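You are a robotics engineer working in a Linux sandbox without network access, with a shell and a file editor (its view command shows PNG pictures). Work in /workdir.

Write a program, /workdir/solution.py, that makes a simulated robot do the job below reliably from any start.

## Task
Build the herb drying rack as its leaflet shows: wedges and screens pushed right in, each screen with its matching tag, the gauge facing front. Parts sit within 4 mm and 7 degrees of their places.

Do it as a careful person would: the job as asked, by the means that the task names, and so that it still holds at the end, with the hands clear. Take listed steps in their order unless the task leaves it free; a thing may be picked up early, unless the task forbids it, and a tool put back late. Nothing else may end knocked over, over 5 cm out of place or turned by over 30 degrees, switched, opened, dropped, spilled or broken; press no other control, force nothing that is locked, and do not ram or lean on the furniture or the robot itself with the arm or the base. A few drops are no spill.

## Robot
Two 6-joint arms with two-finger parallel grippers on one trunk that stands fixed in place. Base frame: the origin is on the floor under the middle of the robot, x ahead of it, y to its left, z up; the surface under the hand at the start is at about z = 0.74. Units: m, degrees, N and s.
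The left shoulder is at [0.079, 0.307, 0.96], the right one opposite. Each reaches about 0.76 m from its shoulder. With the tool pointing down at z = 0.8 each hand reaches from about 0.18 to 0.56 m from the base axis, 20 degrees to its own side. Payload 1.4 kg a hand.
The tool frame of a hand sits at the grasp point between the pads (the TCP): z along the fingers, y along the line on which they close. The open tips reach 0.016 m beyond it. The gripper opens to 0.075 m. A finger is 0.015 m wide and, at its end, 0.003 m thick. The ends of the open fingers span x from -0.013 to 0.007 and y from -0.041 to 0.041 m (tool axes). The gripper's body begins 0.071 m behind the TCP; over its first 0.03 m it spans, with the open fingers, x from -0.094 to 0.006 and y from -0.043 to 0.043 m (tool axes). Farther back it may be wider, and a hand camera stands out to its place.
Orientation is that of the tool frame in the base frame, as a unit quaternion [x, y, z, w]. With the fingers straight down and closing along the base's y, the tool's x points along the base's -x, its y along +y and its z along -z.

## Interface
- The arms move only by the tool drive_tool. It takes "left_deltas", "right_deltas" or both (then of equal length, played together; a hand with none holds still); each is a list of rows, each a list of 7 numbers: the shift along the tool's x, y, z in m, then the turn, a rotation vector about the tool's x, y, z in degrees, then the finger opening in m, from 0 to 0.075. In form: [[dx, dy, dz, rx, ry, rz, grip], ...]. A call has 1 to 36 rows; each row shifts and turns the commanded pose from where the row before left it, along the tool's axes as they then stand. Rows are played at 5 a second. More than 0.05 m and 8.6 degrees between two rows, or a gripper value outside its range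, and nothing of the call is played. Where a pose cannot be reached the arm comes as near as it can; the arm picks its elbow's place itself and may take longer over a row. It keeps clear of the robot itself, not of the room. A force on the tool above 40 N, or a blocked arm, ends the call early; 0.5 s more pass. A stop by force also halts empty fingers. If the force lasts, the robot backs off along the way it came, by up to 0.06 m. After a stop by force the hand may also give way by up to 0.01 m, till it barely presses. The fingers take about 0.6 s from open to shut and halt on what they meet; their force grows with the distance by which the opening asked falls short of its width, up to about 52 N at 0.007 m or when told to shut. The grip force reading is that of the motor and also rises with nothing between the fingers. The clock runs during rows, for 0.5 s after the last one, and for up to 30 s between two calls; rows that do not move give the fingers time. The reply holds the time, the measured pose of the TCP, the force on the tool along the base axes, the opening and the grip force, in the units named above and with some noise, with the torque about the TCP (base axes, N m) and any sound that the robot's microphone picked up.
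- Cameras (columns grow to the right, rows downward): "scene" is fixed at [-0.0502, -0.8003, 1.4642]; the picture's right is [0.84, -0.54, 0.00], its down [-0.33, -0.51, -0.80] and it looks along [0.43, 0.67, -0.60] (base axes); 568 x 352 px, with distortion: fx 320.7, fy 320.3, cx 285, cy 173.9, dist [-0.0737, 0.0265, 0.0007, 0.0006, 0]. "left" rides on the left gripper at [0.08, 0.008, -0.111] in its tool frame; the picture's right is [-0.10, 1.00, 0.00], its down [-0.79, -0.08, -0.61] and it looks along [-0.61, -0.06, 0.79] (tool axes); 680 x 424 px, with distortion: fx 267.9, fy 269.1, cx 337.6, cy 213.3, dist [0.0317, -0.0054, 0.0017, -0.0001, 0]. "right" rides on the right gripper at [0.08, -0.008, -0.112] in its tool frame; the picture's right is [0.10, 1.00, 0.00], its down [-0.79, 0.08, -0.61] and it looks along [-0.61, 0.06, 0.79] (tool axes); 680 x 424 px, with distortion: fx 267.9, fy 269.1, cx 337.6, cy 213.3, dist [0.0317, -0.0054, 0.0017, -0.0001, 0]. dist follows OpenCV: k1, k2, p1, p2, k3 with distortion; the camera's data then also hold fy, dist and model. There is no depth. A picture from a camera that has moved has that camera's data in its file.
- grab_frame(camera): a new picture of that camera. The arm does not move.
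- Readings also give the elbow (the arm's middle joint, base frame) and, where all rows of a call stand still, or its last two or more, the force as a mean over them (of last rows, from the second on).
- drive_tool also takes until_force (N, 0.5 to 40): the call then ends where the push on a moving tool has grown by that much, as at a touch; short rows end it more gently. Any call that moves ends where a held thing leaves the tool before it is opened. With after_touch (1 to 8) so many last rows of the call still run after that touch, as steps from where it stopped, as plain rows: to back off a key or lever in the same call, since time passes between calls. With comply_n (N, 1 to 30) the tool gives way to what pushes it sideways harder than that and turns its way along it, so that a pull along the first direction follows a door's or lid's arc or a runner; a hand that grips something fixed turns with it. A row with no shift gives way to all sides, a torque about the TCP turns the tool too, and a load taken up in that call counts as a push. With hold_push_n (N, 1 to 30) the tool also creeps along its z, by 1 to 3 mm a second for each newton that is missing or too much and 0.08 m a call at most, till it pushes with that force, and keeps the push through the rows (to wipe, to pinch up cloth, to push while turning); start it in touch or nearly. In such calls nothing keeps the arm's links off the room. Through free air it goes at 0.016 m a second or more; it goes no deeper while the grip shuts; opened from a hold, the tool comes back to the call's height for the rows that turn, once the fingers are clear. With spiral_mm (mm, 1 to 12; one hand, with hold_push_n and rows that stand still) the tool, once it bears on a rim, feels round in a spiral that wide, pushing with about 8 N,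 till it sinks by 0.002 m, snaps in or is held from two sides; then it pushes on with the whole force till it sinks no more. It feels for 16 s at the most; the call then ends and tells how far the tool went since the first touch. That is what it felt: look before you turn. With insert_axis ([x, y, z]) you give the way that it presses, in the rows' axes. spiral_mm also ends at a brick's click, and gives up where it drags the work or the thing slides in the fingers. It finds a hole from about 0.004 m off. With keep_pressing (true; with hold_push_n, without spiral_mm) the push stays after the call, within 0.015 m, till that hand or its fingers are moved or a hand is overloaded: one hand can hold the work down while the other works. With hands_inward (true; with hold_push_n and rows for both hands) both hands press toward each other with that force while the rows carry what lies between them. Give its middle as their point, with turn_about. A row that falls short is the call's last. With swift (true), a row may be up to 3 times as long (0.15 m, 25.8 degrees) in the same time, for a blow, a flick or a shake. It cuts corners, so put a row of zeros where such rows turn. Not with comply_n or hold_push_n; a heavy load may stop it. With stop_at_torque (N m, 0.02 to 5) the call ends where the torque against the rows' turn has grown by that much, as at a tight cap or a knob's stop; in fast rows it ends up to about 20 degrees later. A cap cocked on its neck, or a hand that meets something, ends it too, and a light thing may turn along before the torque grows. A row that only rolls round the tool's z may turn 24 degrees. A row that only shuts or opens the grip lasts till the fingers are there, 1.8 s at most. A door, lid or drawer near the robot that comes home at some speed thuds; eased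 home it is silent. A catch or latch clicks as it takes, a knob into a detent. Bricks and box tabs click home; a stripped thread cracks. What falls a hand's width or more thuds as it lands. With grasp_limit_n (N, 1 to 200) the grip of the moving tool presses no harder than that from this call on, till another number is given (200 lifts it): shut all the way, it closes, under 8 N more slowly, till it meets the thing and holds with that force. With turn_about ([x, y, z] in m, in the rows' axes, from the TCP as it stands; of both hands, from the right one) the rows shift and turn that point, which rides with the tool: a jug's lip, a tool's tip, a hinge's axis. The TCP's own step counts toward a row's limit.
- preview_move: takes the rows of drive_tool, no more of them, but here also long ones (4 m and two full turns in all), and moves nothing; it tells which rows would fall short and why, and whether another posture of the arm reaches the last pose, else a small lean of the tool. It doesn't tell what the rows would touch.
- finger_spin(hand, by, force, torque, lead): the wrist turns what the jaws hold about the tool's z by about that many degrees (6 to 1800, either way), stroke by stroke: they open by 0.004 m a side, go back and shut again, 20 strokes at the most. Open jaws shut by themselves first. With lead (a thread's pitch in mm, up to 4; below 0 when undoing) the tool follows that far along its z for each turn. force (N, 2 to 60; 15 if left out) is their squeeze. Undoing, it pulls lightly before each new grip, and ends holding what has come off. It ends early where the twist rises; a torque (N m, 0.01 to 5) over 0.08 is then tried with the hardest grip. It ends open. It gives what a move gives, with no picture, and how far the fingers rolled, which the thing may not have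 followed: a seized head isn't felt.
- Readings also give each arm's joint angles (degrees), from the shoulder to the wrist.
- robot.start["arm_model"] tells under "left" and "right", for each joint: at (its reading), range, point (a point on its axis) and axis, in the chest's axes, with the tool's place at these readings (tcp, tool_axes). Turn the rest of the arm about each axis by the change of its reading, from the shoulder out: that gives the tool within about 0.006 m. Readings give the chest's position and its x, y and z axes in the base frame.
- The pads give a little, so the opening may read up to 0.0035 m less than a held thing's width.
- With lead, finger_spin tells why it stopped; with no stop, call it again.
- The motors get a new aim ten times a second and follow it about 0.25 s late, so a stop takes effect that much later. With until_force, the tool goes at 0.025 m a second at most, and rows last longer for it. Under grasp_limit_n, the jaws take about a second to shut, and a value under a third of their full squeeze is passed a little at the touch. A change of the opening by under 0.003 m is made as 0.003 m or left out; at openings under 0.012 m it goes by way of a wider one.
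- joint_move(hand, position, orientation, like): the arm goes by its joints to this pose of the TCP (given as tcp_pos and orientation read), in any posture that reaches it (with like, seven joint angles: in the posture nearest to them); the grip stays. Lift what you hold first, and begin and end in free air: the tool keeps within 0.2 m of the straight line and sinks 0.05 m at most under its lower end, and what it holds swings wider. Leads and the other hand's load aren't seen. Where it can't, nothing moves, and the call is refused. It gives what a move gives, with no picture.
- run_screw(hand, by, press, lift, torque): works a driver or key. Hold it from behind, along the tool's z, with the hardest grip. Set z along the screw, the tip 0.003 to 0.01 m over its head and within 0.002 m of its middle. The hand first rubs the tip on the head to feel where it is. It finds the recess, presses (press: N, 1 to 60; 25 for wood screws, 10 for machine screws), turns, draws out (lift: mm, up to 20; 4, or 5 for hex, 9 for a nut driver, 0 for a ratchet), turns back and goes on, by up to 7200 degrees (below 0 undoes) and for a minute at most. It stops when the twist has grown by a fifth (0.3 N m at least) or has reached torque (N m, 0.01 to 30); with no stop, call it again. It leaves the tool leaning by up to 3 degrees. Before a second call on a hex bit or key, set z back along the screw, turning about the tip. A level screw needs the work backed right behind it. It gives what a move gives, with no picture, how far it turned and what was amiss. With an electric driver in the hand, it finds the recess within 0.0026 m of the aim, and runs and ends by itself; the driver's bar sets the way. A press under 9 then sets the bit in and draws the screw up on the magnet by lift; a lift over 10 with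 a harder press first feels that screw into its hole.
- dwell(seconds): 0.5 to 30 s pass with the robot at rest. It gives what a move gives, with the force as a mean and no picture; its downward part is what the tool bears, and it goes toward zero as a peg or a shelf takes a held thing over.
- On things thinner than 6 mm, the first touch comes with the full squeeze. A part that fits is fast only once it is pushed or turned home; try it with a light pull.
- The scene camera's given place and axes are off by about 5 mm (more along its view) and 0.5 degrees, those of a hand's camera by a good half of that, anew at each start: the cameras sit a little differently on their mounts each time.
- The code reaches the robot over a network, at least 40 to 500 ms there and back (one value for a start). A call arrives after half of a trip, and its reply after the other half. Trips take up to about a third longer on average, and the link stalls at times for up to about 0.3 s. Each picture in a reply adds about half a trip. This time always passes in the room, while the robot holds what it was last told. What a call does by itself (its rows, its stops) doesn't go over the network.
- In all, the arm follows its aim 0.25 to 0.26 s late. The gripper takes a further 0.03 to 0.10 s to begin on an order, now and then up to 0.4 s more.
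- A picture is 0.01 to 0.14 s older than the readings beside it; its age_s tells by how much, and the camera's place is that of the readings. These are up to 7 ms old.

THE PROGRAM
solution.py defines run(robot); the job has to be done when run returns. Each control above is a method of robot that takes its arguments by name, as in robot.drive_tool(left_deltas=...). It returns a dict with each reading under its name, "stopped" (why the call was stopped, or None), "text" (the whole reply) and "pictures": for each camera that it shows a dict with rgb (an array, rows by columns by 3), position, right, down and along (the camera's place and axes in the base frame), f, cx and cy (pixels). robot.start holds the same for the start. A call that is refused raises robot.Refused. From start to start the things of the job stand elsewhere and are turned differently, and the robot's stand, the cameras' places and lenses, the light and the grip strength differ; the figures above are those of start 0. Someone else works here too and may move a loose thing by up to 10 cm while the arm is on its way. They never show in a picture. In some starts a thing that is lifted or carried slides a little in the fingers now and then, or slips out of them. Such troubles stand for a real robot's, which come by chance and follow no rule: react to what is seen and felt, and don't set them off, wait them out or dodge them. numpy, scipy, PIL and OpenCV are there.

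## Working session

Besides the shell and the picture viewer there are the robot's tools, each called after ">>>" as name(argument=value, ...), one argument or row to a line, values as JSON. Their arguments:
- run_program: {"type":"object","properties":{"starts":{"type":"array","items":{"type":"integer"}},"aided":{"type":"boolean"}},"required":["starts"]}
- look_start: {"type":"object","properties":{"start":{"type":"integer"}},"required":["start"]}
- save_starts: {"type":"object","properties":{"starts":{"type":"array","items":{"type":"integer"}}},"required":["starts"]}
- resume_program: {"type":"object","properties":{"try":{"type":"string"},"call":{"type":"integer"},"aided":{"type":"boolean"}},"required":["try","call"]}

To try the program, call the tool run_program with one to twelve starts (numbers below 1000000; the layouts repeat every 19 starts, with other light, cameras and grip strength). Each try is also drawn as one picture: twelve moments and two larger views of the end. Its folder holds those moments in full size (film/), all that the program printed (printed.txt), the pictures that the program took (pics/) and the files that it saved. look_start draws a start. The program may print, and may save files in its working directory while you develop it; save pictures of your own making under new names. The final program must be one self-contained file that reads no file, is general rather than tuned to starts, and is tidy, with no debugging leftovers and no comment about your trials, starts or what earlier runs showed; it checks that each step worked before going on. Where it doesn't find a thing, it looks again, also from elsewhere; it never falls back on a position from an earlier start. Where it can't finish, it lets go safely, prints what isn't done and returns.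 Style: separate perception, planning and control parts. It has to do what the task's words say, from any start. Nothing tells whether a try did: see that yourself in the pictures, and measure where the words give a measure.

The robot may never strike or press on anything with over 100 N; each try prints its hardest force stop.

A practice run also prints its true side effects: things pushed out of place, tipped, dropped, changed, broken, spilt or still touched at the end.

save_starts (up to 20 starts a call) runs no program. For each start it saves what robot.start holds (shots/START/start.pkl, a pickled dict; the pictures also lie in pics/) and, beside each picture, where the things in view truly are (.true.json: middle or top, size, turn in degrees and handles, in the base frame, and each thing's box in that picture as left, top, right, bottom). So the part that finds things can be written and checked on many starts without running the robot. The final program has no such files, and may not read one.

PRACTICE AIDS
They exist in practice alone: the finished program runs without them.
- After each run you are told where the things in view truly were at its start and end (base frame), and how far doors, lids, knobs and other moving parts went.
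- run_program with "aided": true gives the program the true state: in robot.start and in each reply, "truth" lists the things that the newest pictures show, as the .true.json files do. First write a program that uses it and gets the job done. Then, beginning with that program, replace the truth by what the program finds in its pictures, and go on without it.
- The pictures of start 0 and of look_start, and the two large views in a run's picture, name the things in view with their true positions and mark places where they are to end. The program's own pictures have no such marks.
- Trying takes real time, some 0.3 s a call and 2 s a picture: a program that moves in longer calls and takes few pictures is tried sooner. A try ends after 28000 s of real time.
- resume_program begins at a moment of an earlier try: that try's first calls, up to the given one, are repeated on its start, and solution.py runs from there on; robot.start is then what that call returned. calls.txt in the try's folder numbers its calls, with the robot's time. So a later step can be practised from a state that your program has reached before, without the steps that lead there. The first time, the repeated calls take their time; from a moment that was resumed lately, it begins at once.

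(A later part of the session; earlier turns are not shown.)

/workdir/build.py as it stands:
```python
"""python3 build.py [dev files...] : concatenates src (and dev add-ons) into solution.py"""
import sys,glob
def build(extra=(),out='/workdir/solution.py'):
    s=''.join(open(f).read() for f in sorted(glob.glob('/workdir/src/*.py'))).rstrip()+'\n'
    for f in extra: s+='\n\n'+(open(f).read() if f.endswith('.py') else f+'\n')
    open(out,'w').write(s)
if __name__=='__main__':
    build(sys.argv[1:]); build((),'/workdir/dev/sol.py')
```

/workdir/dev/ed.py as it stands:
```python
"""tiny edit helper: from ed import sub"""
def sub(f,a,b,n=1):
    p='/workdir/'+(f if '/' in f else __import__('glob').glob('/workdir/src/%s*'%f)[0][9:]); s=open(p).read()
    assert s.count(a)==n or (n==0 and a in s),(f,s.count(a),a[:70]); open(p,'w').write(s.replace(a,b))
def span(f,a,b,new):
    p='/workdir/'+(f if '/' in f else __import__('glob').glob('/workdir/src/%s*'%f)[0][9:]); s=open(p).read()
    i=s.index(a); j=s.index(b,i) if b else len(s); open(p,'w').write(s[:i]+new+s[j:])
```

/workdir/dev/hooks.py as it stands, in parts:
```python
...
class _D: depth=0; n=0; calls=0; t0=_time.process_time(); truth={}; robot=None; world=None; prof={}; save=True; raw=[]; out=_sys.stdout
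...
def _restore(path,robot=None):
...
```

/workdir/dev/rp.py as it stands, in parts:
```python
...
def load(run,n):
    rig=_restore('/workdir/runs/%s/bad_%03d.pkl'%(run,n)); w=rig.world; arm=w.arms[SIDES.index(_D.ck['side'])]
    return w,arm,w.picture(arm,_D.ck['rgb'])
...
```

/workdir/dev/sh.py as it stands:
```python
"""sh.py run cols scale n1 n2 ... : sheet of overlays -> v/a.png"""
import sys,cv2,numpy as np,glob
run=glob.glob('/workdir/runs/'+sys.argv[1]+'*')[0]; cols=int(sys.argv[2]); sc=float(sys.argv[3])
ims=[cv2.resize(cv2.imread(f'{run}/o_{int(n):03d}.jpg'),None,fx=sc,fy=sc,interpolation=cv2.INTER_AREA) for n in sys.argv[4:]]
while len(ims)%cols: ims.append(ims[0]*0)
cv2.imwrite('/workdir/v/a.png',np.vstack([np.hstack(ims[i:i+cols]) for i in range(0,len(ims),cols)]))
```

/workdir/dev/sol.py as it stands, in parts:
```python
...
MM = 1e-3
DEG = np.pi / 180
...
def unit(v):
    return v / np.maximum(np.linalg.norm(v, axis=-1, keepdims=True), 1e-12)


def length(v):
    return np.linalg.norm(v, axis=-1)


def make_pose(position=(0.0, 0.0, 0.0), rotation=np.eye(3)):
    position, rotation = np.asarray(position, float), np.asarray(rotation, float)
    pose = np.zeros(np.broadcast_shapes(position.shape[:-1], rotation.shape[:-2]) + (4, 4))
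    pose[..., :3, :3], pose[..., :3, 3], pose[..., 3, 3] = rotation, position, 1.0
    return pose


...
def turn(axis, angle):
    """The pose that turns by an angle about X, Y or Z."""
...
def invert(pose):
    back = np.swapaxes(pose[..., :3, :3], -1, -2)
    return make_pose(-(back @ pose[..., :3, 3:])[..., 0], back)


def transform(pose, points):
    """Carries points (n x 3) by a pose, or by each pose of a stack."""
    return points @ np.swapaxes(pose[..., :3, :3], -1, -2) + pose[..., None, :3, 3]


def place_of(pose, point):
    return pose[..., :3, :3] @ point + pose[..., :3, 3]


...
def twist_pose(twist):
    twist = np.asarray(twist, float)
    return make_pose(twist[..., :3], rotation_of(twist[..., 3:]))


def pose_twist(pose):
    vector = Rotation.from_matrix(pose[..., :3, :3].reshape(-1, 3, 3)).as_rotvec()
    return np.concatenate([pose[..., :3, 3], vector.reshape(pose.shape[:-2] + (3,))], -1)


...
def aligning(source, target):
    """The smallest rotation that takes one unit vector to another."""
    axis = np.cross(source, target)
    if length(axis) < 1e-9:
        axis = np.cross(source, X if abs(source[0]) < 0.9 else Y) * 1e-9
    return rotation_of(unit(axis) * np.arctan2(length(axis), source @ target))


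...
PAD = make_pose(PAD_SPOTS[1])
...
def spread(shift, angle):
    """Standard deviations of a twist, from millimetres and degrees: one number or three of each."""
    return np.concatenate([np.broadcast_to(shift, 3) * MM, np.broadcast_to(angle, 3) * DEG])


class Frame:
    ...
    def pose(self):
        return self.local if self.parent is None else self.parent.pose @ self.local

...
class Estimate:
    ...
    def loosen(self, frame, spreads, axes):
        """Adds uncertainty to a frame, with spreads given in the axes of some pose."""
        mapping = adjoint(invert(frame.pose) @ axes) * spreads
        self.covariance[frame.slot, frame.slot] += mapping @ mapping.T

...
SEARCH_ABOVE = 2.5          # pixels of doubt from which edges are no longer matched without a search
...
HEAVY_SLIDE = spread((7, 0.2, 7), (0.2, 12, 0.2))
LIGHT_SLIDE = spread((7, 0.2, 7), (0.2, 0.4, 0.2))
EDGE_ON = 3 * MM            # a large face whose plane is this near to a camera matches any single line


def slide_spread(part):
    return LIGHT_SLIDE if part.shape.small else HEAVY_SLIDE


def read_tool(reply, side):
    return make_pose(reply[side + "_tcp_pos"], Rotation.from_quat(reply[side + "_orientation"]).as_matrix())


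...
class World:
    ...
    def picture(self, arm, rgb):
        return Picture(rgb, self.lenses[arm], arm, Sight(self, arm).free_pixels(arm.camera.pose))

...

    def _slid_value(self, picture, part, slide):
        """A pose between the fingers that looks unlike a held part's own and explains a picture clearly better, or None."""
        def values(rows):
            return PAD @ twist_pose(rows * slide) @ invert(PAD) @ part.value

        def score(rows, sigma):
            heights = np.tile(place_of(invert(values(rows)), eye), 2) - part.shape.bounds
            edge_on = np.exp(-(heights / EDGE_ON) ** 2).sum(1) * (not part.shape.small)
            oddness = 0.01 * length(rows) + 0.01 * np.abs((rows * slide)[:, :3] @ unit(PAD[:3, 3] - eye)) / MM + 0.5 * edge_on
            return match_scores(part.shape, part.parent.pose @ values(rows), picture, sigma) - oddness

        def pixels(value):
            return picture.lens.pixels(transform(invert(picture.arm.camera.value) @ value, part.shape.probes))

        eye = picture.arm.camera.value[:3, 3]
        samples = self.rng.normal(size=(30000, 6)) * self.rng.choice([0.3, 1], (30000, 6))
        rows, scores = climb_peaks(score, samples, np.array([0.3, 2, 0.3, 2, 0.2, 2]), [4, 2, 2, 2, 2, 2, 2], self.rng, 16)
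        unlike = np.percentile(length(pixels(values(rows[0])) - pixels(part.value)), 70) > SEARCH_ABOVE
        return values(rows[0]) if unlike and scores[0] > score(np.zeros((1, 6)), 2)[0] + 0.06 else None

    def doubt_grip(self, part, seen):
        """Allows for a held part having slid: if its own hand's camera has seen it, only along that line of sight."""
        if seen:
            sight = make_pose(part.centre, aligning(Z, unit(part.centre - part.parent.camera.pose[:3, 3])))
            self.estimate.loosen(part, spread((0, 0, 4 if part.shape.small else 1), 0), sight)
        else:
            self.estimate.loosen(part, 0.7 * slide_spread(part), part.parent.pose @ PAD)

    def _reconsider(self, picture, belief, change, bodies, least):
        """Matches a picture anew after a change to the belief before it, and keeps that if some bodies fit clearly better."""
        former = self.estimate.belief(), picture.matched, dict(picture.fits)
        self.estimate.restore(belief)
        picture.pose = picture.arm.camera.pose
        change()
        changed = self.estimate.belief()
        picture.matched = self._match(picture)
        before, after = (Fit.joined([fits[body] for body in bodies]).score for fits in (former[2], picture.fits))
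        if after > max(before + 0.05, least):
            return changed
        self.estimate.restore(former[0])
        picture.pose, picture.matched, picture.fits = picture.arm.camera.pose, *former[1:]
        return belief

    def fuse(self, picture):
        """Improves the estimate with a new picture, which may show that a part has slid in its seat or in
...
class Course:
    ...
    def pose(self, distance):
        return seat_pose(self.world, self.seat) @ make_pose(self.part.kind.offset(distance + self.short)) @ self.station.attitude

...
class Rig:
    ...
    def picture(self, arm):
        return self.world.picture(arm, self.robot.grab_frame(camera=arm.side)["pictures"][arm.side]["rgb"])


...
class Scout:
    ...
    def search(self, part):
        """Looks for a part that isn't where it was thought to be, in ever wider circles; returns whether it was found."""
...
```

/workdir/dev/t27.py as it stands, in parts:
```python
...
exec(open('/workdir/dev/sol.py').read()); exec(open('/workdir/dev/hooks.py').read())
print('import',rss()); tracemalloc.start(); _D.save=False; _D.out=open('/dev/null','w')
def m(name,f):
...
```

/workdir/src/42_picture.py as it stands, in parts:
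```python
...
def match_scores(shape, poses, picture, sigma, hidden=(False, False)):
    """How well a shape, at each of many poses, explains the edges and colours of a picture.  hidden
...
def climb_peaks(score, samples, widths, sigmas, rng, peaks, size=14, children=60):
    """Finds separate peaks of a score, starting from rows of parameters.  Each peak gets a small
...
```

```bash
cd /workdir; awk '{c=substr($2,2)+0} c>=48 && c<=66' runs/042_start34/log.txt | grep "TEXT\|pic\|DRIFT" | cut -c1-220; ls runs/042_start34 | grep "bad\|ck_" | head -14 | tr '\n' ' '; sed -n 48,60p runs/042_start34/calls.txt | tr '\n' ';'; python3 dev/sh.py 042_start34 2 0.6 21 22 23 24; sed -n 38,175p src/50_space.py
```

```text
   45 c49    pic 22 left OK 0.78 sidf 0.52/0.7/1098
   50 c64    pic 23 left OK 0.50 sidf 0.49/0.3/1095
   50 c65    pic 24 left OK 0.54 sidf 0.53/0.5/958
bad_023.pkl bad_024.pkl bad_063.pkl bad_064.pkl bad_102.pkl bad_114.pkl bad_120.pkl bad_139.pkl bad_140.pkl bad_153.pkl bad_154.pkl bad_155.pkl bad_156.pkl ck_00_c40.pkl 48 143.1 s drive_tool;49 143.3 s grab_frame;50 152.6 s drive_tool;51 153.8 s drive_tool;52 155.8 s dwell;53 159.0 s drive_tool;54 160.1 s joint_move;55 162.1 s drive_tool;56 164.0 s dwell;57 166.3 s drive_tool;58 168.7 s joint_move;59 170.7 s drive_tool;60 172.6 s dwell;

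def coarse_spheres(arm, joints, opening, load=None):
    """A few spheres that cover an arm, its fingers and what they hold, for each row of joints."""
    links = arm.links_at(joints)
    fingers = both_fingers(np.array([[0, 2, 6], [-8, 5, -14], [-5, 10, -40], [-35, 10, -40], [-70, 12, -58]]) * MM, opening)
    radii = np.tile(np.array([13, 20, 22, 24, 28]) * MM, 2)
    if load is not None:
        fingers = np.vstack([fingers, transform(load.value, load.shape.probes[::4])])
        radii = np.pad(radii, (0, len(fingers) - len(radii)), constant_values=3 * MM)
    centres = np.concatenate([sphere_centres(links), transform(links[..., 6, :, :], fingers)], -2)
    return centres, np.broadcast_to(np.concatenate([SPHERE_RADII, radii]), centres.shape[:-1])


class Solids:
    """Boxes at their poses, and the clearance of groups of spheres from them."""

    def __init__(self, placed):
        self.items = []
        for pose, boxes in placed:
            corners = transform(pose, box_corners(boxes))
            self.items.append((invert(pose), boxes, corners.min(0), corners.max(0)))

    def clearance(self, centres, radii, limit=AMPLE):
        """centres is groups x spheres x 3; the result has one number, up to a limit, for each group."""
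        if len(centres) > BATCH:
            return np.concatenate([self.clearance(batch, radii, limit) for batch in batches(centres)])
        result = np.full(len(centres), limit)
        lows, highs = centres - radii[:, None], centres + radii[:, None]
        group_lows, group_highs = lows.min(1), highs.max(1)
        for back, boxes, low, high in self.items:
            groups = np.flatnonzero(((group_lows < high + result[:, None]) & (group_highs > low - result[:, None])).all(1))
            reach = result[groups, None]
            near = lows[groups, :, 2] < high[2] + reach
            for axis in (0, 1):
                near &= (lows[groups, :, axis] < high[axis] + reach) & (highs[groups, :, axis] > low[axis] - reach)
            rows, spheres = np.nonzero(near)
            distances = box_distance(transform(back, centres[groups[rows], spheres]), boxes).min(1) - radii[spheres]
            np.minimum.at(result, groups[rows], distances)
        return result


def sphere_gaps(centres, radii, others, other_radii):
    """The least gap between each group of spheres and other spheres, which may be fixed."""
    squares = ((centres ** 2).sum(-1)[..., None] + (others ** 2).sum(-1)[..., None, :]
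               - 2 * centres @ np.swapaxes(others, -1, -2))
    return (np.sqrt(np.maximum(squares, 0)) - radii[..., None] - other_radii).min((-1, -2))


class Space:
    """The room that an arm has.  `moved` maps bodies to other poses than their own, or to None to
    leave them out; `other_joints` are postures of the other arm to keep clear of, if not its own."""

    def __init__(self, world, arm, moved=None, other_joints=None):
        self.arm, self.load = arm, world.load_of(arm)
        other = world.other_arm(arm)
        other_load = None if other_joints is None else world.load_of(other)
        poses = {body: body.pose for body in world.bodies if body.known and body not in (self.load, other_load)}
        poses.update(moved or {})
        placed = [(pose, body.shape.boxes) for body, pose in poses.items() if pose is not None]
        placed += [(np.eye(4), UNEXPLORED)] * world.searching
        self.solids, self.stand = Solids([(np.eye(4), TABLE), *placed, LEAFLET]), Solids([(world.robot.pose, STAND)])
        other_joints = other.joints[None] if other_joints is None else np.reshape(other_joints, (-1, 6))
        centres, radii = coarse_spheres(other, other_joints, other.opening, other_load)
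        self.others = centres.reshape(-1, 3), radii.ravel()

    def apart(self, joints):
        """The least clearance from the other arm in any of some postures."""
        return sphere_gaps(*coarse_spheres(self.arm, joints, FULL_OPENING, self.load), *self.others).min() - SELF_CLEARANCE

    def clearance(self, joints, opening, load=None, limit=AMPLE):
        """For each row of joints, the least gap of the arm, and of a load given as points in the
        tool's axes, to anything else."""
        if len(joints) > BATCH:
            return np.concatenate([self.clearance(batch, opening, load, limit) for batch in batches(joints)])
        links = self.arm.links_at(joints)
        points, radii = hand_spheres(opening)
        on_camera = np.flatnonzero(points[:, 0] > 50 * MM)
        if load is not None:
            points, radii = np.vstack([points, load]), np.pad(radii, (0, len(load)))
        arm_centres = sphere_centres(links)
        between = MOVING_SPHERES & (SPHERE_LINKS < 6)
        centres = np.concatenate([transform(links[:, 6], points), arm_centres[:, between]], 1)
        radii = np.concatenate([radii, SPHERE_RADII[between]])
        margins = STAND_MARGIN * ~np.isin(np.arange(len(radii)), on_camera)
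        gaps = [self.solids.clearance(centres, radii, limit), self.stand.clearance(centres, radii + margins, limit)]
        bulk = np.flatnonzero((radii > 5 * MM) | (np.arange(len(radii)) % 9 == 0))
        gaps.append(sphere_gaps(arm_centres[:, HAND_SPHERES], SPHERE_RADII[HAND_SPHERES],
                                arm_centres[:, ROOT_SPHERES], SPHERE_RADII[ROOT_SPHERES]))
        if len(self.others[0]):
            gaps.append(sphere_gaps(centres[:, bulk], radii[bulk], *self.others) - SELF_CLEARANCE)
            gaps.append(sphere_gaps(arm_centres, SPHERE_RADII, *self.others) - SELF_CLEARANCE)
        return np.min(gaps, 0)


def cheapest_route(weights, most_legs=5):
    """The nodes on the cheapest way from node 0 to node 1."""
    costs, sources = weights[0], []
    for _ in range(most_legs - 1):
        totals = costs[:, None] + weights
        sources.append(totals.argmin(0))
        costs = totals.min(0)
    route = [1]
    for previous in reversed(sources):
        route.insert(0, previous[route[0]])
    return [node for node, _ in itertools.groupby([0, *route])] if np.isfinite(costs[1]) else None


def free_route(nodes, blockage, most_checks):
    """A short way along straight legs from node 0 to node 1, or None.  blockage(i, j) gives a point
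    at which a leg is blocked, if any; legs that pass near such points are tried last."""
    lengths = length(nodes[:, None] - nodes)
    weights, checked = (lengths ** 1.15 + 0.02) * (1 - np.eye(len(nodes))), np.zeros(lengths.shape, bool)
    for _ in range(most_checks):
        route = cheapest_route(weights)
        leg = route and next((leg for leg in zip(route, route[1:]) if not checked[leg]), None)
        if leg is None:
            return route
        checked[leg], point = True, blockage(*leg)
        if point is not None:
            away = length(nodes - point)
            weights += ~checked * 0.1 * np.exp((lengths ** 2 - (away[:, None] + away) ** 2) / 0.1 ** 2)
            weights[leg] = np.inf
    return None


JOINT_LEVERS = np.array([0.5, 0.5, 0.45, 0.28, 0.2, 0.12])


def joint_line(start, end, spacing):
    count = 1 + int(length((end - start) * JOINT_LEVERS) / spacing)
    return np.linspace(start, end, count + 1)


def plan_path(world, arm, goal, opening, space=None):
    """Closely spaced joint rows from where an arm is to a goal, with the clearance at each, or None."""
    space, start, part, rng = space or Space(world, arm), arm.joints, world.load_of(arm), world.rng
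    load = None if part is None else transform(part.value, part.shape.probes)
```

View /workdir/v/a.png

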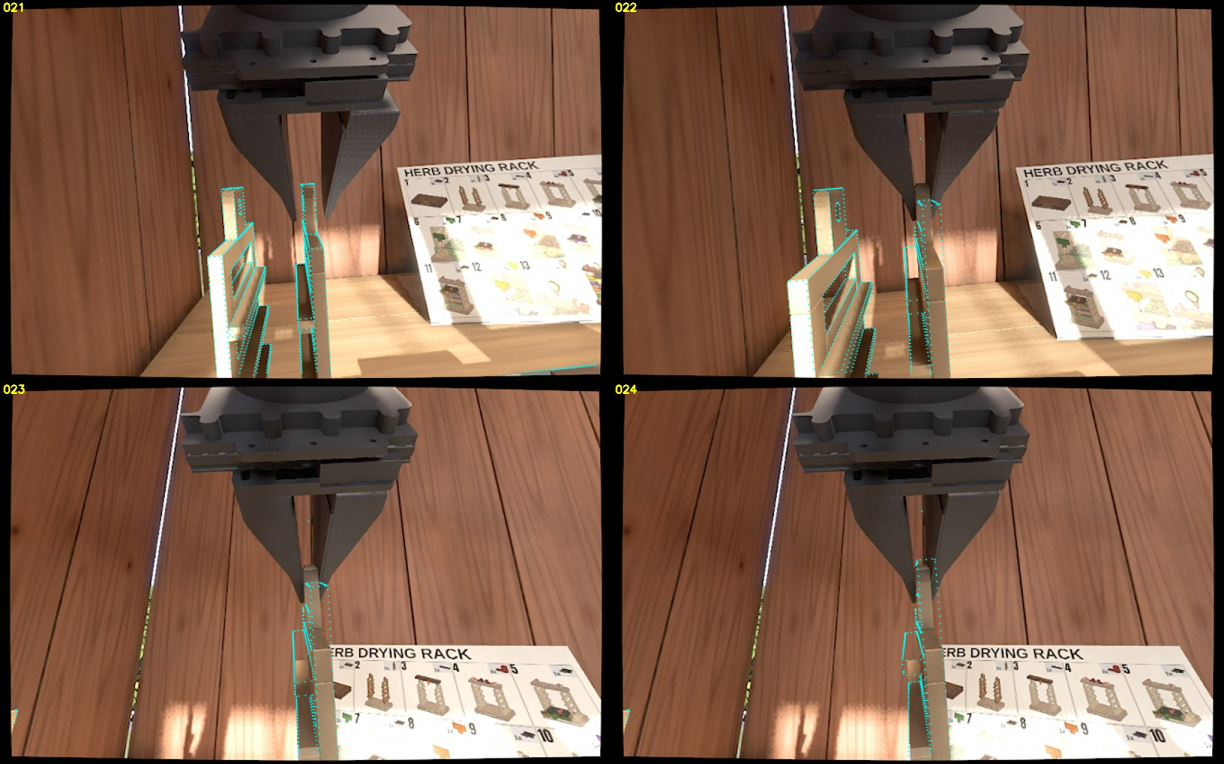

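```bash
cd /workdir/dev; export OMP_NUM_THREADS=1 OPENBLAS_NUM_THREADS=1; cat > t51.py <<'E'
import sys,glob,re; exec(open('/workdir/dev/rp.py').read().split("if __name")[0])
for d in sorted(glob.glob('/workdir/runs/%s_start*'%sys.argv[1])):
    L=open(d+'/log.txt').read().split('\n'); last=''
    for i,l in enumerate(L):
        m=re.search(r' (take|observe|seek|advance|hand_over|set_down|push_home) ',l); last=m[1] if m else last
        m=re.search(r'pic (\d+) (\w+)',l)
        if m: n,side=int(m[1]),m[2]
        m=re.search(r'in hand moved \[(.*)\]',l)
        if m:
            v=np.array(m[1].split(),float)
            if length(v[:3])>4.5 and _os.path.exists(d+'/bad_%03d.pkl'%n):
                w=_restore(d+'/bad_%03d.pkl'%n).world; p=[p for p in w.parts if p.held][0]
                print(d[-11:].strip('/'),n,last,p.name,'own' if p.parent.side==side else 'oth',p.parent.pose[:3,:3]@v[:3],'rot %.0f'%v[4],L[i+1].split('ERR')[1][7:28] if 'ERR' in L[i+1] else '')
E
python3 t51.py '0[34][782]'; python3 rp.py 042_start34 23 3 | grep -v pic
```

```text
038_start11 43 take top bar own [-9.8  1.3  6. ] rot -0 [-5.8 -9.5  6.7] tilt
038_start13 30 take side frame own [ 1.2 -1.6  9.2] rot 2 [-4.5 -2.6  9.1] tilt
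038_start13 31 observe side frame own [-0.1 -0.   5.8] rot 1 [-3.4 -2.6 15.8] tilt
038_start13 34 observe side frame oth [ -2.2  -0.3 -15. ] rot -2 [-2.6 -1.6 -0.1] tilt
038_start5 27 observe side frame oth [ -6.6  -0.3 -18.1] rot 2 
038_start7 161 observe gauge oth [-0.1  0.2 -9. ] rot -2 [ 9.9  0.4 -4.9] tilt
038_start7 165 observe gauge oth [0.1 8.2 5.6] rot -1 [1.7 7.1 0.1] tilt 2/
038_start7 166 observe gauge own [ 0.   4.6 24.4] rot 1 [ 9.2 15.8 26.5] tilt
038_start7 170 seek gauge oth [  0.7  -0.5 -20.7] rot 0 [-1.6  4.7  0.7] tilt
038_start7 171 observe gauge own [-0.7  4.1 20.3] rot 0 [ 9.3 20.5 25.1] tilt
038_start7 174 observe gauge oth [ -0.6 -14.2 -18.1] rot -2 [11.5  5.2  5.9] tilt
038_start7 181 observe gauge oth [-0.4 -5.2 -0.9] rot 1 [15.2 -1.2  4.3] tilt
038_start7 188 observe gauge oth [12.2  0.8  0.4] rot 1 
038_start8 32 observe side frame own [ -2.8  -0.3 -20.5] rot -1 
038_start8 40 observe top bar oth [-0.1 -6.  -2.4] rot -0 
038_start8 149 observe calendula screen oth [0.5 0.  5.5] rot 3 [-0.6  1.8  4.4] tilt
038_start8 154 hand_over calendula screen own [ 2.3 -2.1 -3.5] rot -2 [2.5 0.4 2.1] tilt 2/
038_start9 32 take side frame own [ 1.7 -1.3 -5.2] rot 2 [ 0.7  0.4 -4. ] tilt
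038_start9 35 observe side frame oth [-2.5 -0.1  4.9] rot -2 [-0.5 -3.6  0.3] tilt
038_start9 116 seek calendula tag oth [-4.6 -0.  -0.1] rot -0 [-5.7 -2.4  0.1] tilt
038_start9 120 observe calendula tag oth [ 4.9  0.1 -0.3] rot 0 
042_start16 23 observe side frame own [-0.7  0.2 -6.1] rot -1 
042_start16 70 take nettle tag own [-0.1 -6.5  6.1] rot 1 [-3.2 -7.3  5.3] tilt
042_start18 35 observe side frame oth [-2.5  0.1  3.8] rot -5 [-1.1 -3.  -0.3] tilt
042_start34 24 hand_over side frame own [-1.4  0.6  5.5] rot 7 [-15.7  -0.3  27.8] t
042_start7 141 observe gauge oth [-0.2 -7.7  0.4] rot -0 
    1 c64       in hand moved [-4.1  0.8 -2.5  1.1  7.9  0.1]
[-4.1  0.8 -2.5  1.1  7.9  0.1]
    3 c64       in hand moved [-0.7  0.9 -0.8  1.7  9.   0.2]
[-0.7  0.9 -0.8  1.7  9.   0.2]
    4 c64       in hand moved [-0.7  1.1 -0.8  1.7  9.   0.1]
[-0.7  1.1 -0.8  1.7  9.   0.1]
```

```bash
cd /workdir/dev; export OMP_NUM_THREADS=1 OPENBLAS_NUM_THREADS=1; sed -n '/^def match_scores/,$p' ../src/42_picture.py; cat > /tmp/e4.py <<'E'
from ed import *
span('44',"    def _slid_value(self, picture, part, slide):","    def _reconsider(",'''    def _slid_value(self, picture, part, slide):
        """A pose between the fingers that looks unlike a held part's own and explains a picture clearly better, or None."""
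        def twists(rows):
            return rows * slide * (1 + (SINKING - 1) * (rows > 0) * (0, 0, 1, 0, 0, 0))

        def values(rows):
            return axes @ twist_pose(twists(rows)) @ invert(axes) @ part.value

        def score(rows, sigma):
            poses = values(rows)
            heights = np.tile(place_of(invert(poses), eye), 2) - part.shape.bounds
            edge_on = np.exp(-(heights / EDGE_ON) ** 2).sum(1) * (not part.shape.small)
            along_sight = np.abs(twists(rows)[:, :3] @ unit(place_of(invert(axes), eye)))
            risen = np.maximum((poses @ part.grip.tool @ PAD - PAD)[:, :3, 3] @ tool[2, :3] - 2 * MM, 0)
            oddness = 0.01 * length(rows) + (0.01 * along_sight + 0.04 * risen) / MM + 0.5 * edge_on
            return match_scores(part.shape, tool @ poses, picture, sigma) - oddness

        def pixels(value):
            return picture.lens.pixels(transform(invert(picture.arm.camera.value) @ value, part.shape.probes))

        eye, tool, axes = picture.arm.camera.value[:3, 3], picture.arm.pose, slide_axes(picture.arm)
        samples = self.rng.normal(size=(30000, 6)) * self.rng.choice([0.3, 1], (30000, 6))
        rows, scores = climb_peaks(score, samples, np.array([0.3, 2, 0.2, 2, 0.2, 2]), [4, 2, 2, 2, 2, 2, 2], self.rng, 16)
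        unlike = np.percentile(length(pixels(values(rows[0])) - pixels(part.value)), 70) > SEARCH_ABOVE
        return values(rows[0]) if unlike and scores[0] > score(np.zeros((1, 6)), 2)[0] + 0.06 else None

    def doubt_grip(self, part, seen):
        """Allows for a held part having slid: if its own hand's camera has seen it, only along that line of sight."""
        arm = part.parent
        if seen:
            sight = make_pose(part.centre, aligning(Z, unit(part.centre - arm.camera.pose[:3, 3])))
            self.estimate.loosen(part, spread((0, 0, 4 if part.shape.small else 1), 0), sight)
        else:
            slide = LIGHT_SLIDE if part.shape.small else HEAVY_SLIDE * (1, 1, SINKING, 1, 1, 1)
            self.estimate.loosen(part, 0.7 * slide, arm.pose @ slide_axes(arm))

''')
span('44',"def slide_spread(part):","def read_tool(",'''def slide_axes(arm):
    """Axes between the pads, in those of the tool, whose z is the steepest way down along them."""
    return PAD @ turn(Y, np.arctan2(-arm.pose[2, 0], -arm.pose[2, 2]))


''')
sub('44',"EDGE_ON = 3 * MM ","SINKING = 2.3               # so many times farther a part may slide down than in other ways\nEDGE_ON = 3 * MM ")
E
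PYTHONPATH=. python3 /tmp/e4.py; cd ..; python3 build.py; cd dev; cat > t52.py <<'E'
import sys; exec(open('/workdir/dev/rp.py').read().split("if __name")[0]); _os.chdir('/workdir/v'); _D.save=False; _D.out=open('/dev/null','w')
for a in sys.argv[1:]:
    run,n=a.split(':'); out=[]
    for seed in range(3):
        w,arm,pic=load(run.replace('_','_start'),int(n)); w.rng=np.random.default_rng(seed); p=[p for p in w.parts if p.held][0]; v=p.value; w.fuse(pic)
        d=pose_twist(invert(PAD)@p.value@invert(v)@PAD); out.append('%s r%.0f e%.2f'%(p.parent.pose[:3,:3]@d[:3]/MM,d[4]/DEG,pic.fits[p].edges))
    print(a,*out)
E
python3 t52.py 042_34:23 042_34:24 038_13:30 042_16:70 042_16:23 038_8:32 038_9:32 038_7:166
```

```text
def match_scores(shape, poses, picture, sigma, hidden=(False, False)):
    """How well a shape, at each of many poses, explains the edges and colours of a picture.  hidden
    marks edge and face samples to leave out.  The more blurred the picture, the fewer samples are used."""
    every = 1 + sigma // 2
    (edges, edges_seen), (faces, faces_seen) = ((samples[::every], (seen & ~np.asarray(out))[:, ::every])
                                                for (samples, seen), out in zip(shape.sketch, hidden))
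    placed = invert(picture.pose) @ poses
    views = np.argmax((invert(placed)[:, :3, 3] - shape.centre).astype(np.float32) @ VIEW_DIRECTIONS.T, 1)
    rotations = placed[:, :3, :3]
    carried = np.concatenate([rotations, np.cross(placed[:, :3, 3:], rotations, axis=1)], 2)[:, :2]
    normals = applied(carried, np.hstack([np.cross(edges.points, edges.ways), edges.ways]))
    points = applied(placed[:, :3], np.pad(edges.points, ((0, 0), (0, 1)), constant_values=1))
    evidence = picture.edge_evidence(direction_bins(normals[..., 0], normals[..., 1]), points, sigma)
    scores = (evidence * edges_seen[views]).mean(1)
    for paint in np.unique(faces.labels):
        painted = faces.labels == paint
        points = applied(placed[:, :3], np.pad(faces.points[painted], ((0, 0), (0, 1)), constant_values=1))
        evidence = picture.paint_evidence(paint, points, sigma, shape.small) * faces_seen[:, painted][views]
        scores += COLOUR_WEIGHT * evidence.sum(1) / len(faces)
    return scores


def climb_peaks(score, samples, widths, sigmas, rng, peaks, size=14, children=60):
    """Finds separate peaks of a score, starting from rows of parameters.  Each peak gets a small
    population that evolves while the pictures are blurred less and less; weak peaks drop out.
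    widths are the parameters' rough peak widths.  Returns the best rows and their scores."""
    scores = np.concatenate([score(chunk, sigmas[0]) for chunk in np.array_split(samples, 1 + len(samples) // 1500)])
    seeds = []
    while len(seeds) < peaks and np.isfinite(scores).any():
        seeds.append(samples[scores.argmax()])
        scores[length((samples - seeds[-1]) / widths) < 1.5] = -np.inf
    groups = np.array(seeds)[:, None] + 0.6 * widths * rng.normal(size=(len(seeds), children, len(widths)))
    groups[:, 0] = seeds
    for number, sigma in enumerate(sigmas):
        scores = score(groups.reshape(-1, len(widths)), sigma).reshape(groups.shape[:2])
        kept = np.argsort(-scores.max(1))[:max(3, int(peaks * 0.85 ** number))]
        best = np.take_along_axis(groups[kept], np.argsort(-scores[kept], 1)[:, :size, None], 1)
        picks = best[np.arange(len(best))[:, None], rng.integers(size, size=(3, len(best), children))]
        trials = (picks[0] + best[:, :1]) / 2 + rng.uniform(0.3, 1.1, picks.shape[1:3] + (1,)) * (picks[1] - picks[2])
        groups = np.concatenate([best, trials], 1)
    return best[:, 0], scores[kept].max(1)


042_34:23 [  4.4  -0.1 -16.9] r8 e0.50 [ 1.6  0.  -8.3] r41 e0.36 [ 0.3  0.  -0.5] r1 e0.49
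042_34:24 [  4.8  -0.1 -17.6] r6 e0.54 [-0.   0.  -0.1] r0 e0.49 [  3.9  -0.3 -16.5] r7 e0.48
038_13:30 [ 0.9 -0.   0.4] r0 e0.79 [ 0.9 -0.   0.4] r0 e0.80 [ 0.4 -1.9 -0.3] r3 e1.02
042_16:70 [-0.1  0.1  0.2] r1 e0.50 [-0.1  0.1  0.2] r1 e0.50 [-0.1  0.1  0.2] r1 e0.50
042_16:23 [  0.5   0.2 -10.6] r-0 e0.75 [-0.8  0.2 -6. ] r-1 e0.88 [-0.8  0.2 -6. ] r-1 e0.88
038_8:32 [ -1.4  -0.3 -21.7] r-0 e1.07 [ -2.2  -0.2 -30.8] r0 e0.90 [ -2.1  -0.2 -30.6] r0 e0.90
038_9:32 [ 3.8 -1.3 -5.2] r2 e1.11 [ 0.8  0.2 -1. ] r1 e0.95 [ 0.8  0.2 -1.1] r1 e0.99
038_7:166 [-0.  0. -0.] r-0 e0.28 [-0.  0. -0.] r-0 e0.29 [0.4 0.8 3.8] r-0 e0.74
```

```bash
cd /workdir; ls; wc -l src/*; nproc; free -g
```

```text
build.py
db
dev
lb
lg
pics
runs
shots
solution.py
src
start0
tab.py
tab.txt
v
    28 src/00_head.py
   142 src/10_geometry.py
   268 src/20_shapes.py
   125 src/25_parts.py
   177 src/30_arm.py
   181 src/40_estimate.py
   267 src/42_picture.py
   432 src/44_world.py
   141 src/46_find.py
   233 src/50_space.py
   422 src/52_grips.py
    79 src/54_views.py
   219 src/60_control.py
   141 src/70_scout.py
   229 src/74_handle.py
   200 src/78_build.py
  3284 total
2
               total        used        free      shared  buff/cache   available
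Mem:               3           0           3           0           0           3
Swap:              0           0           0
```

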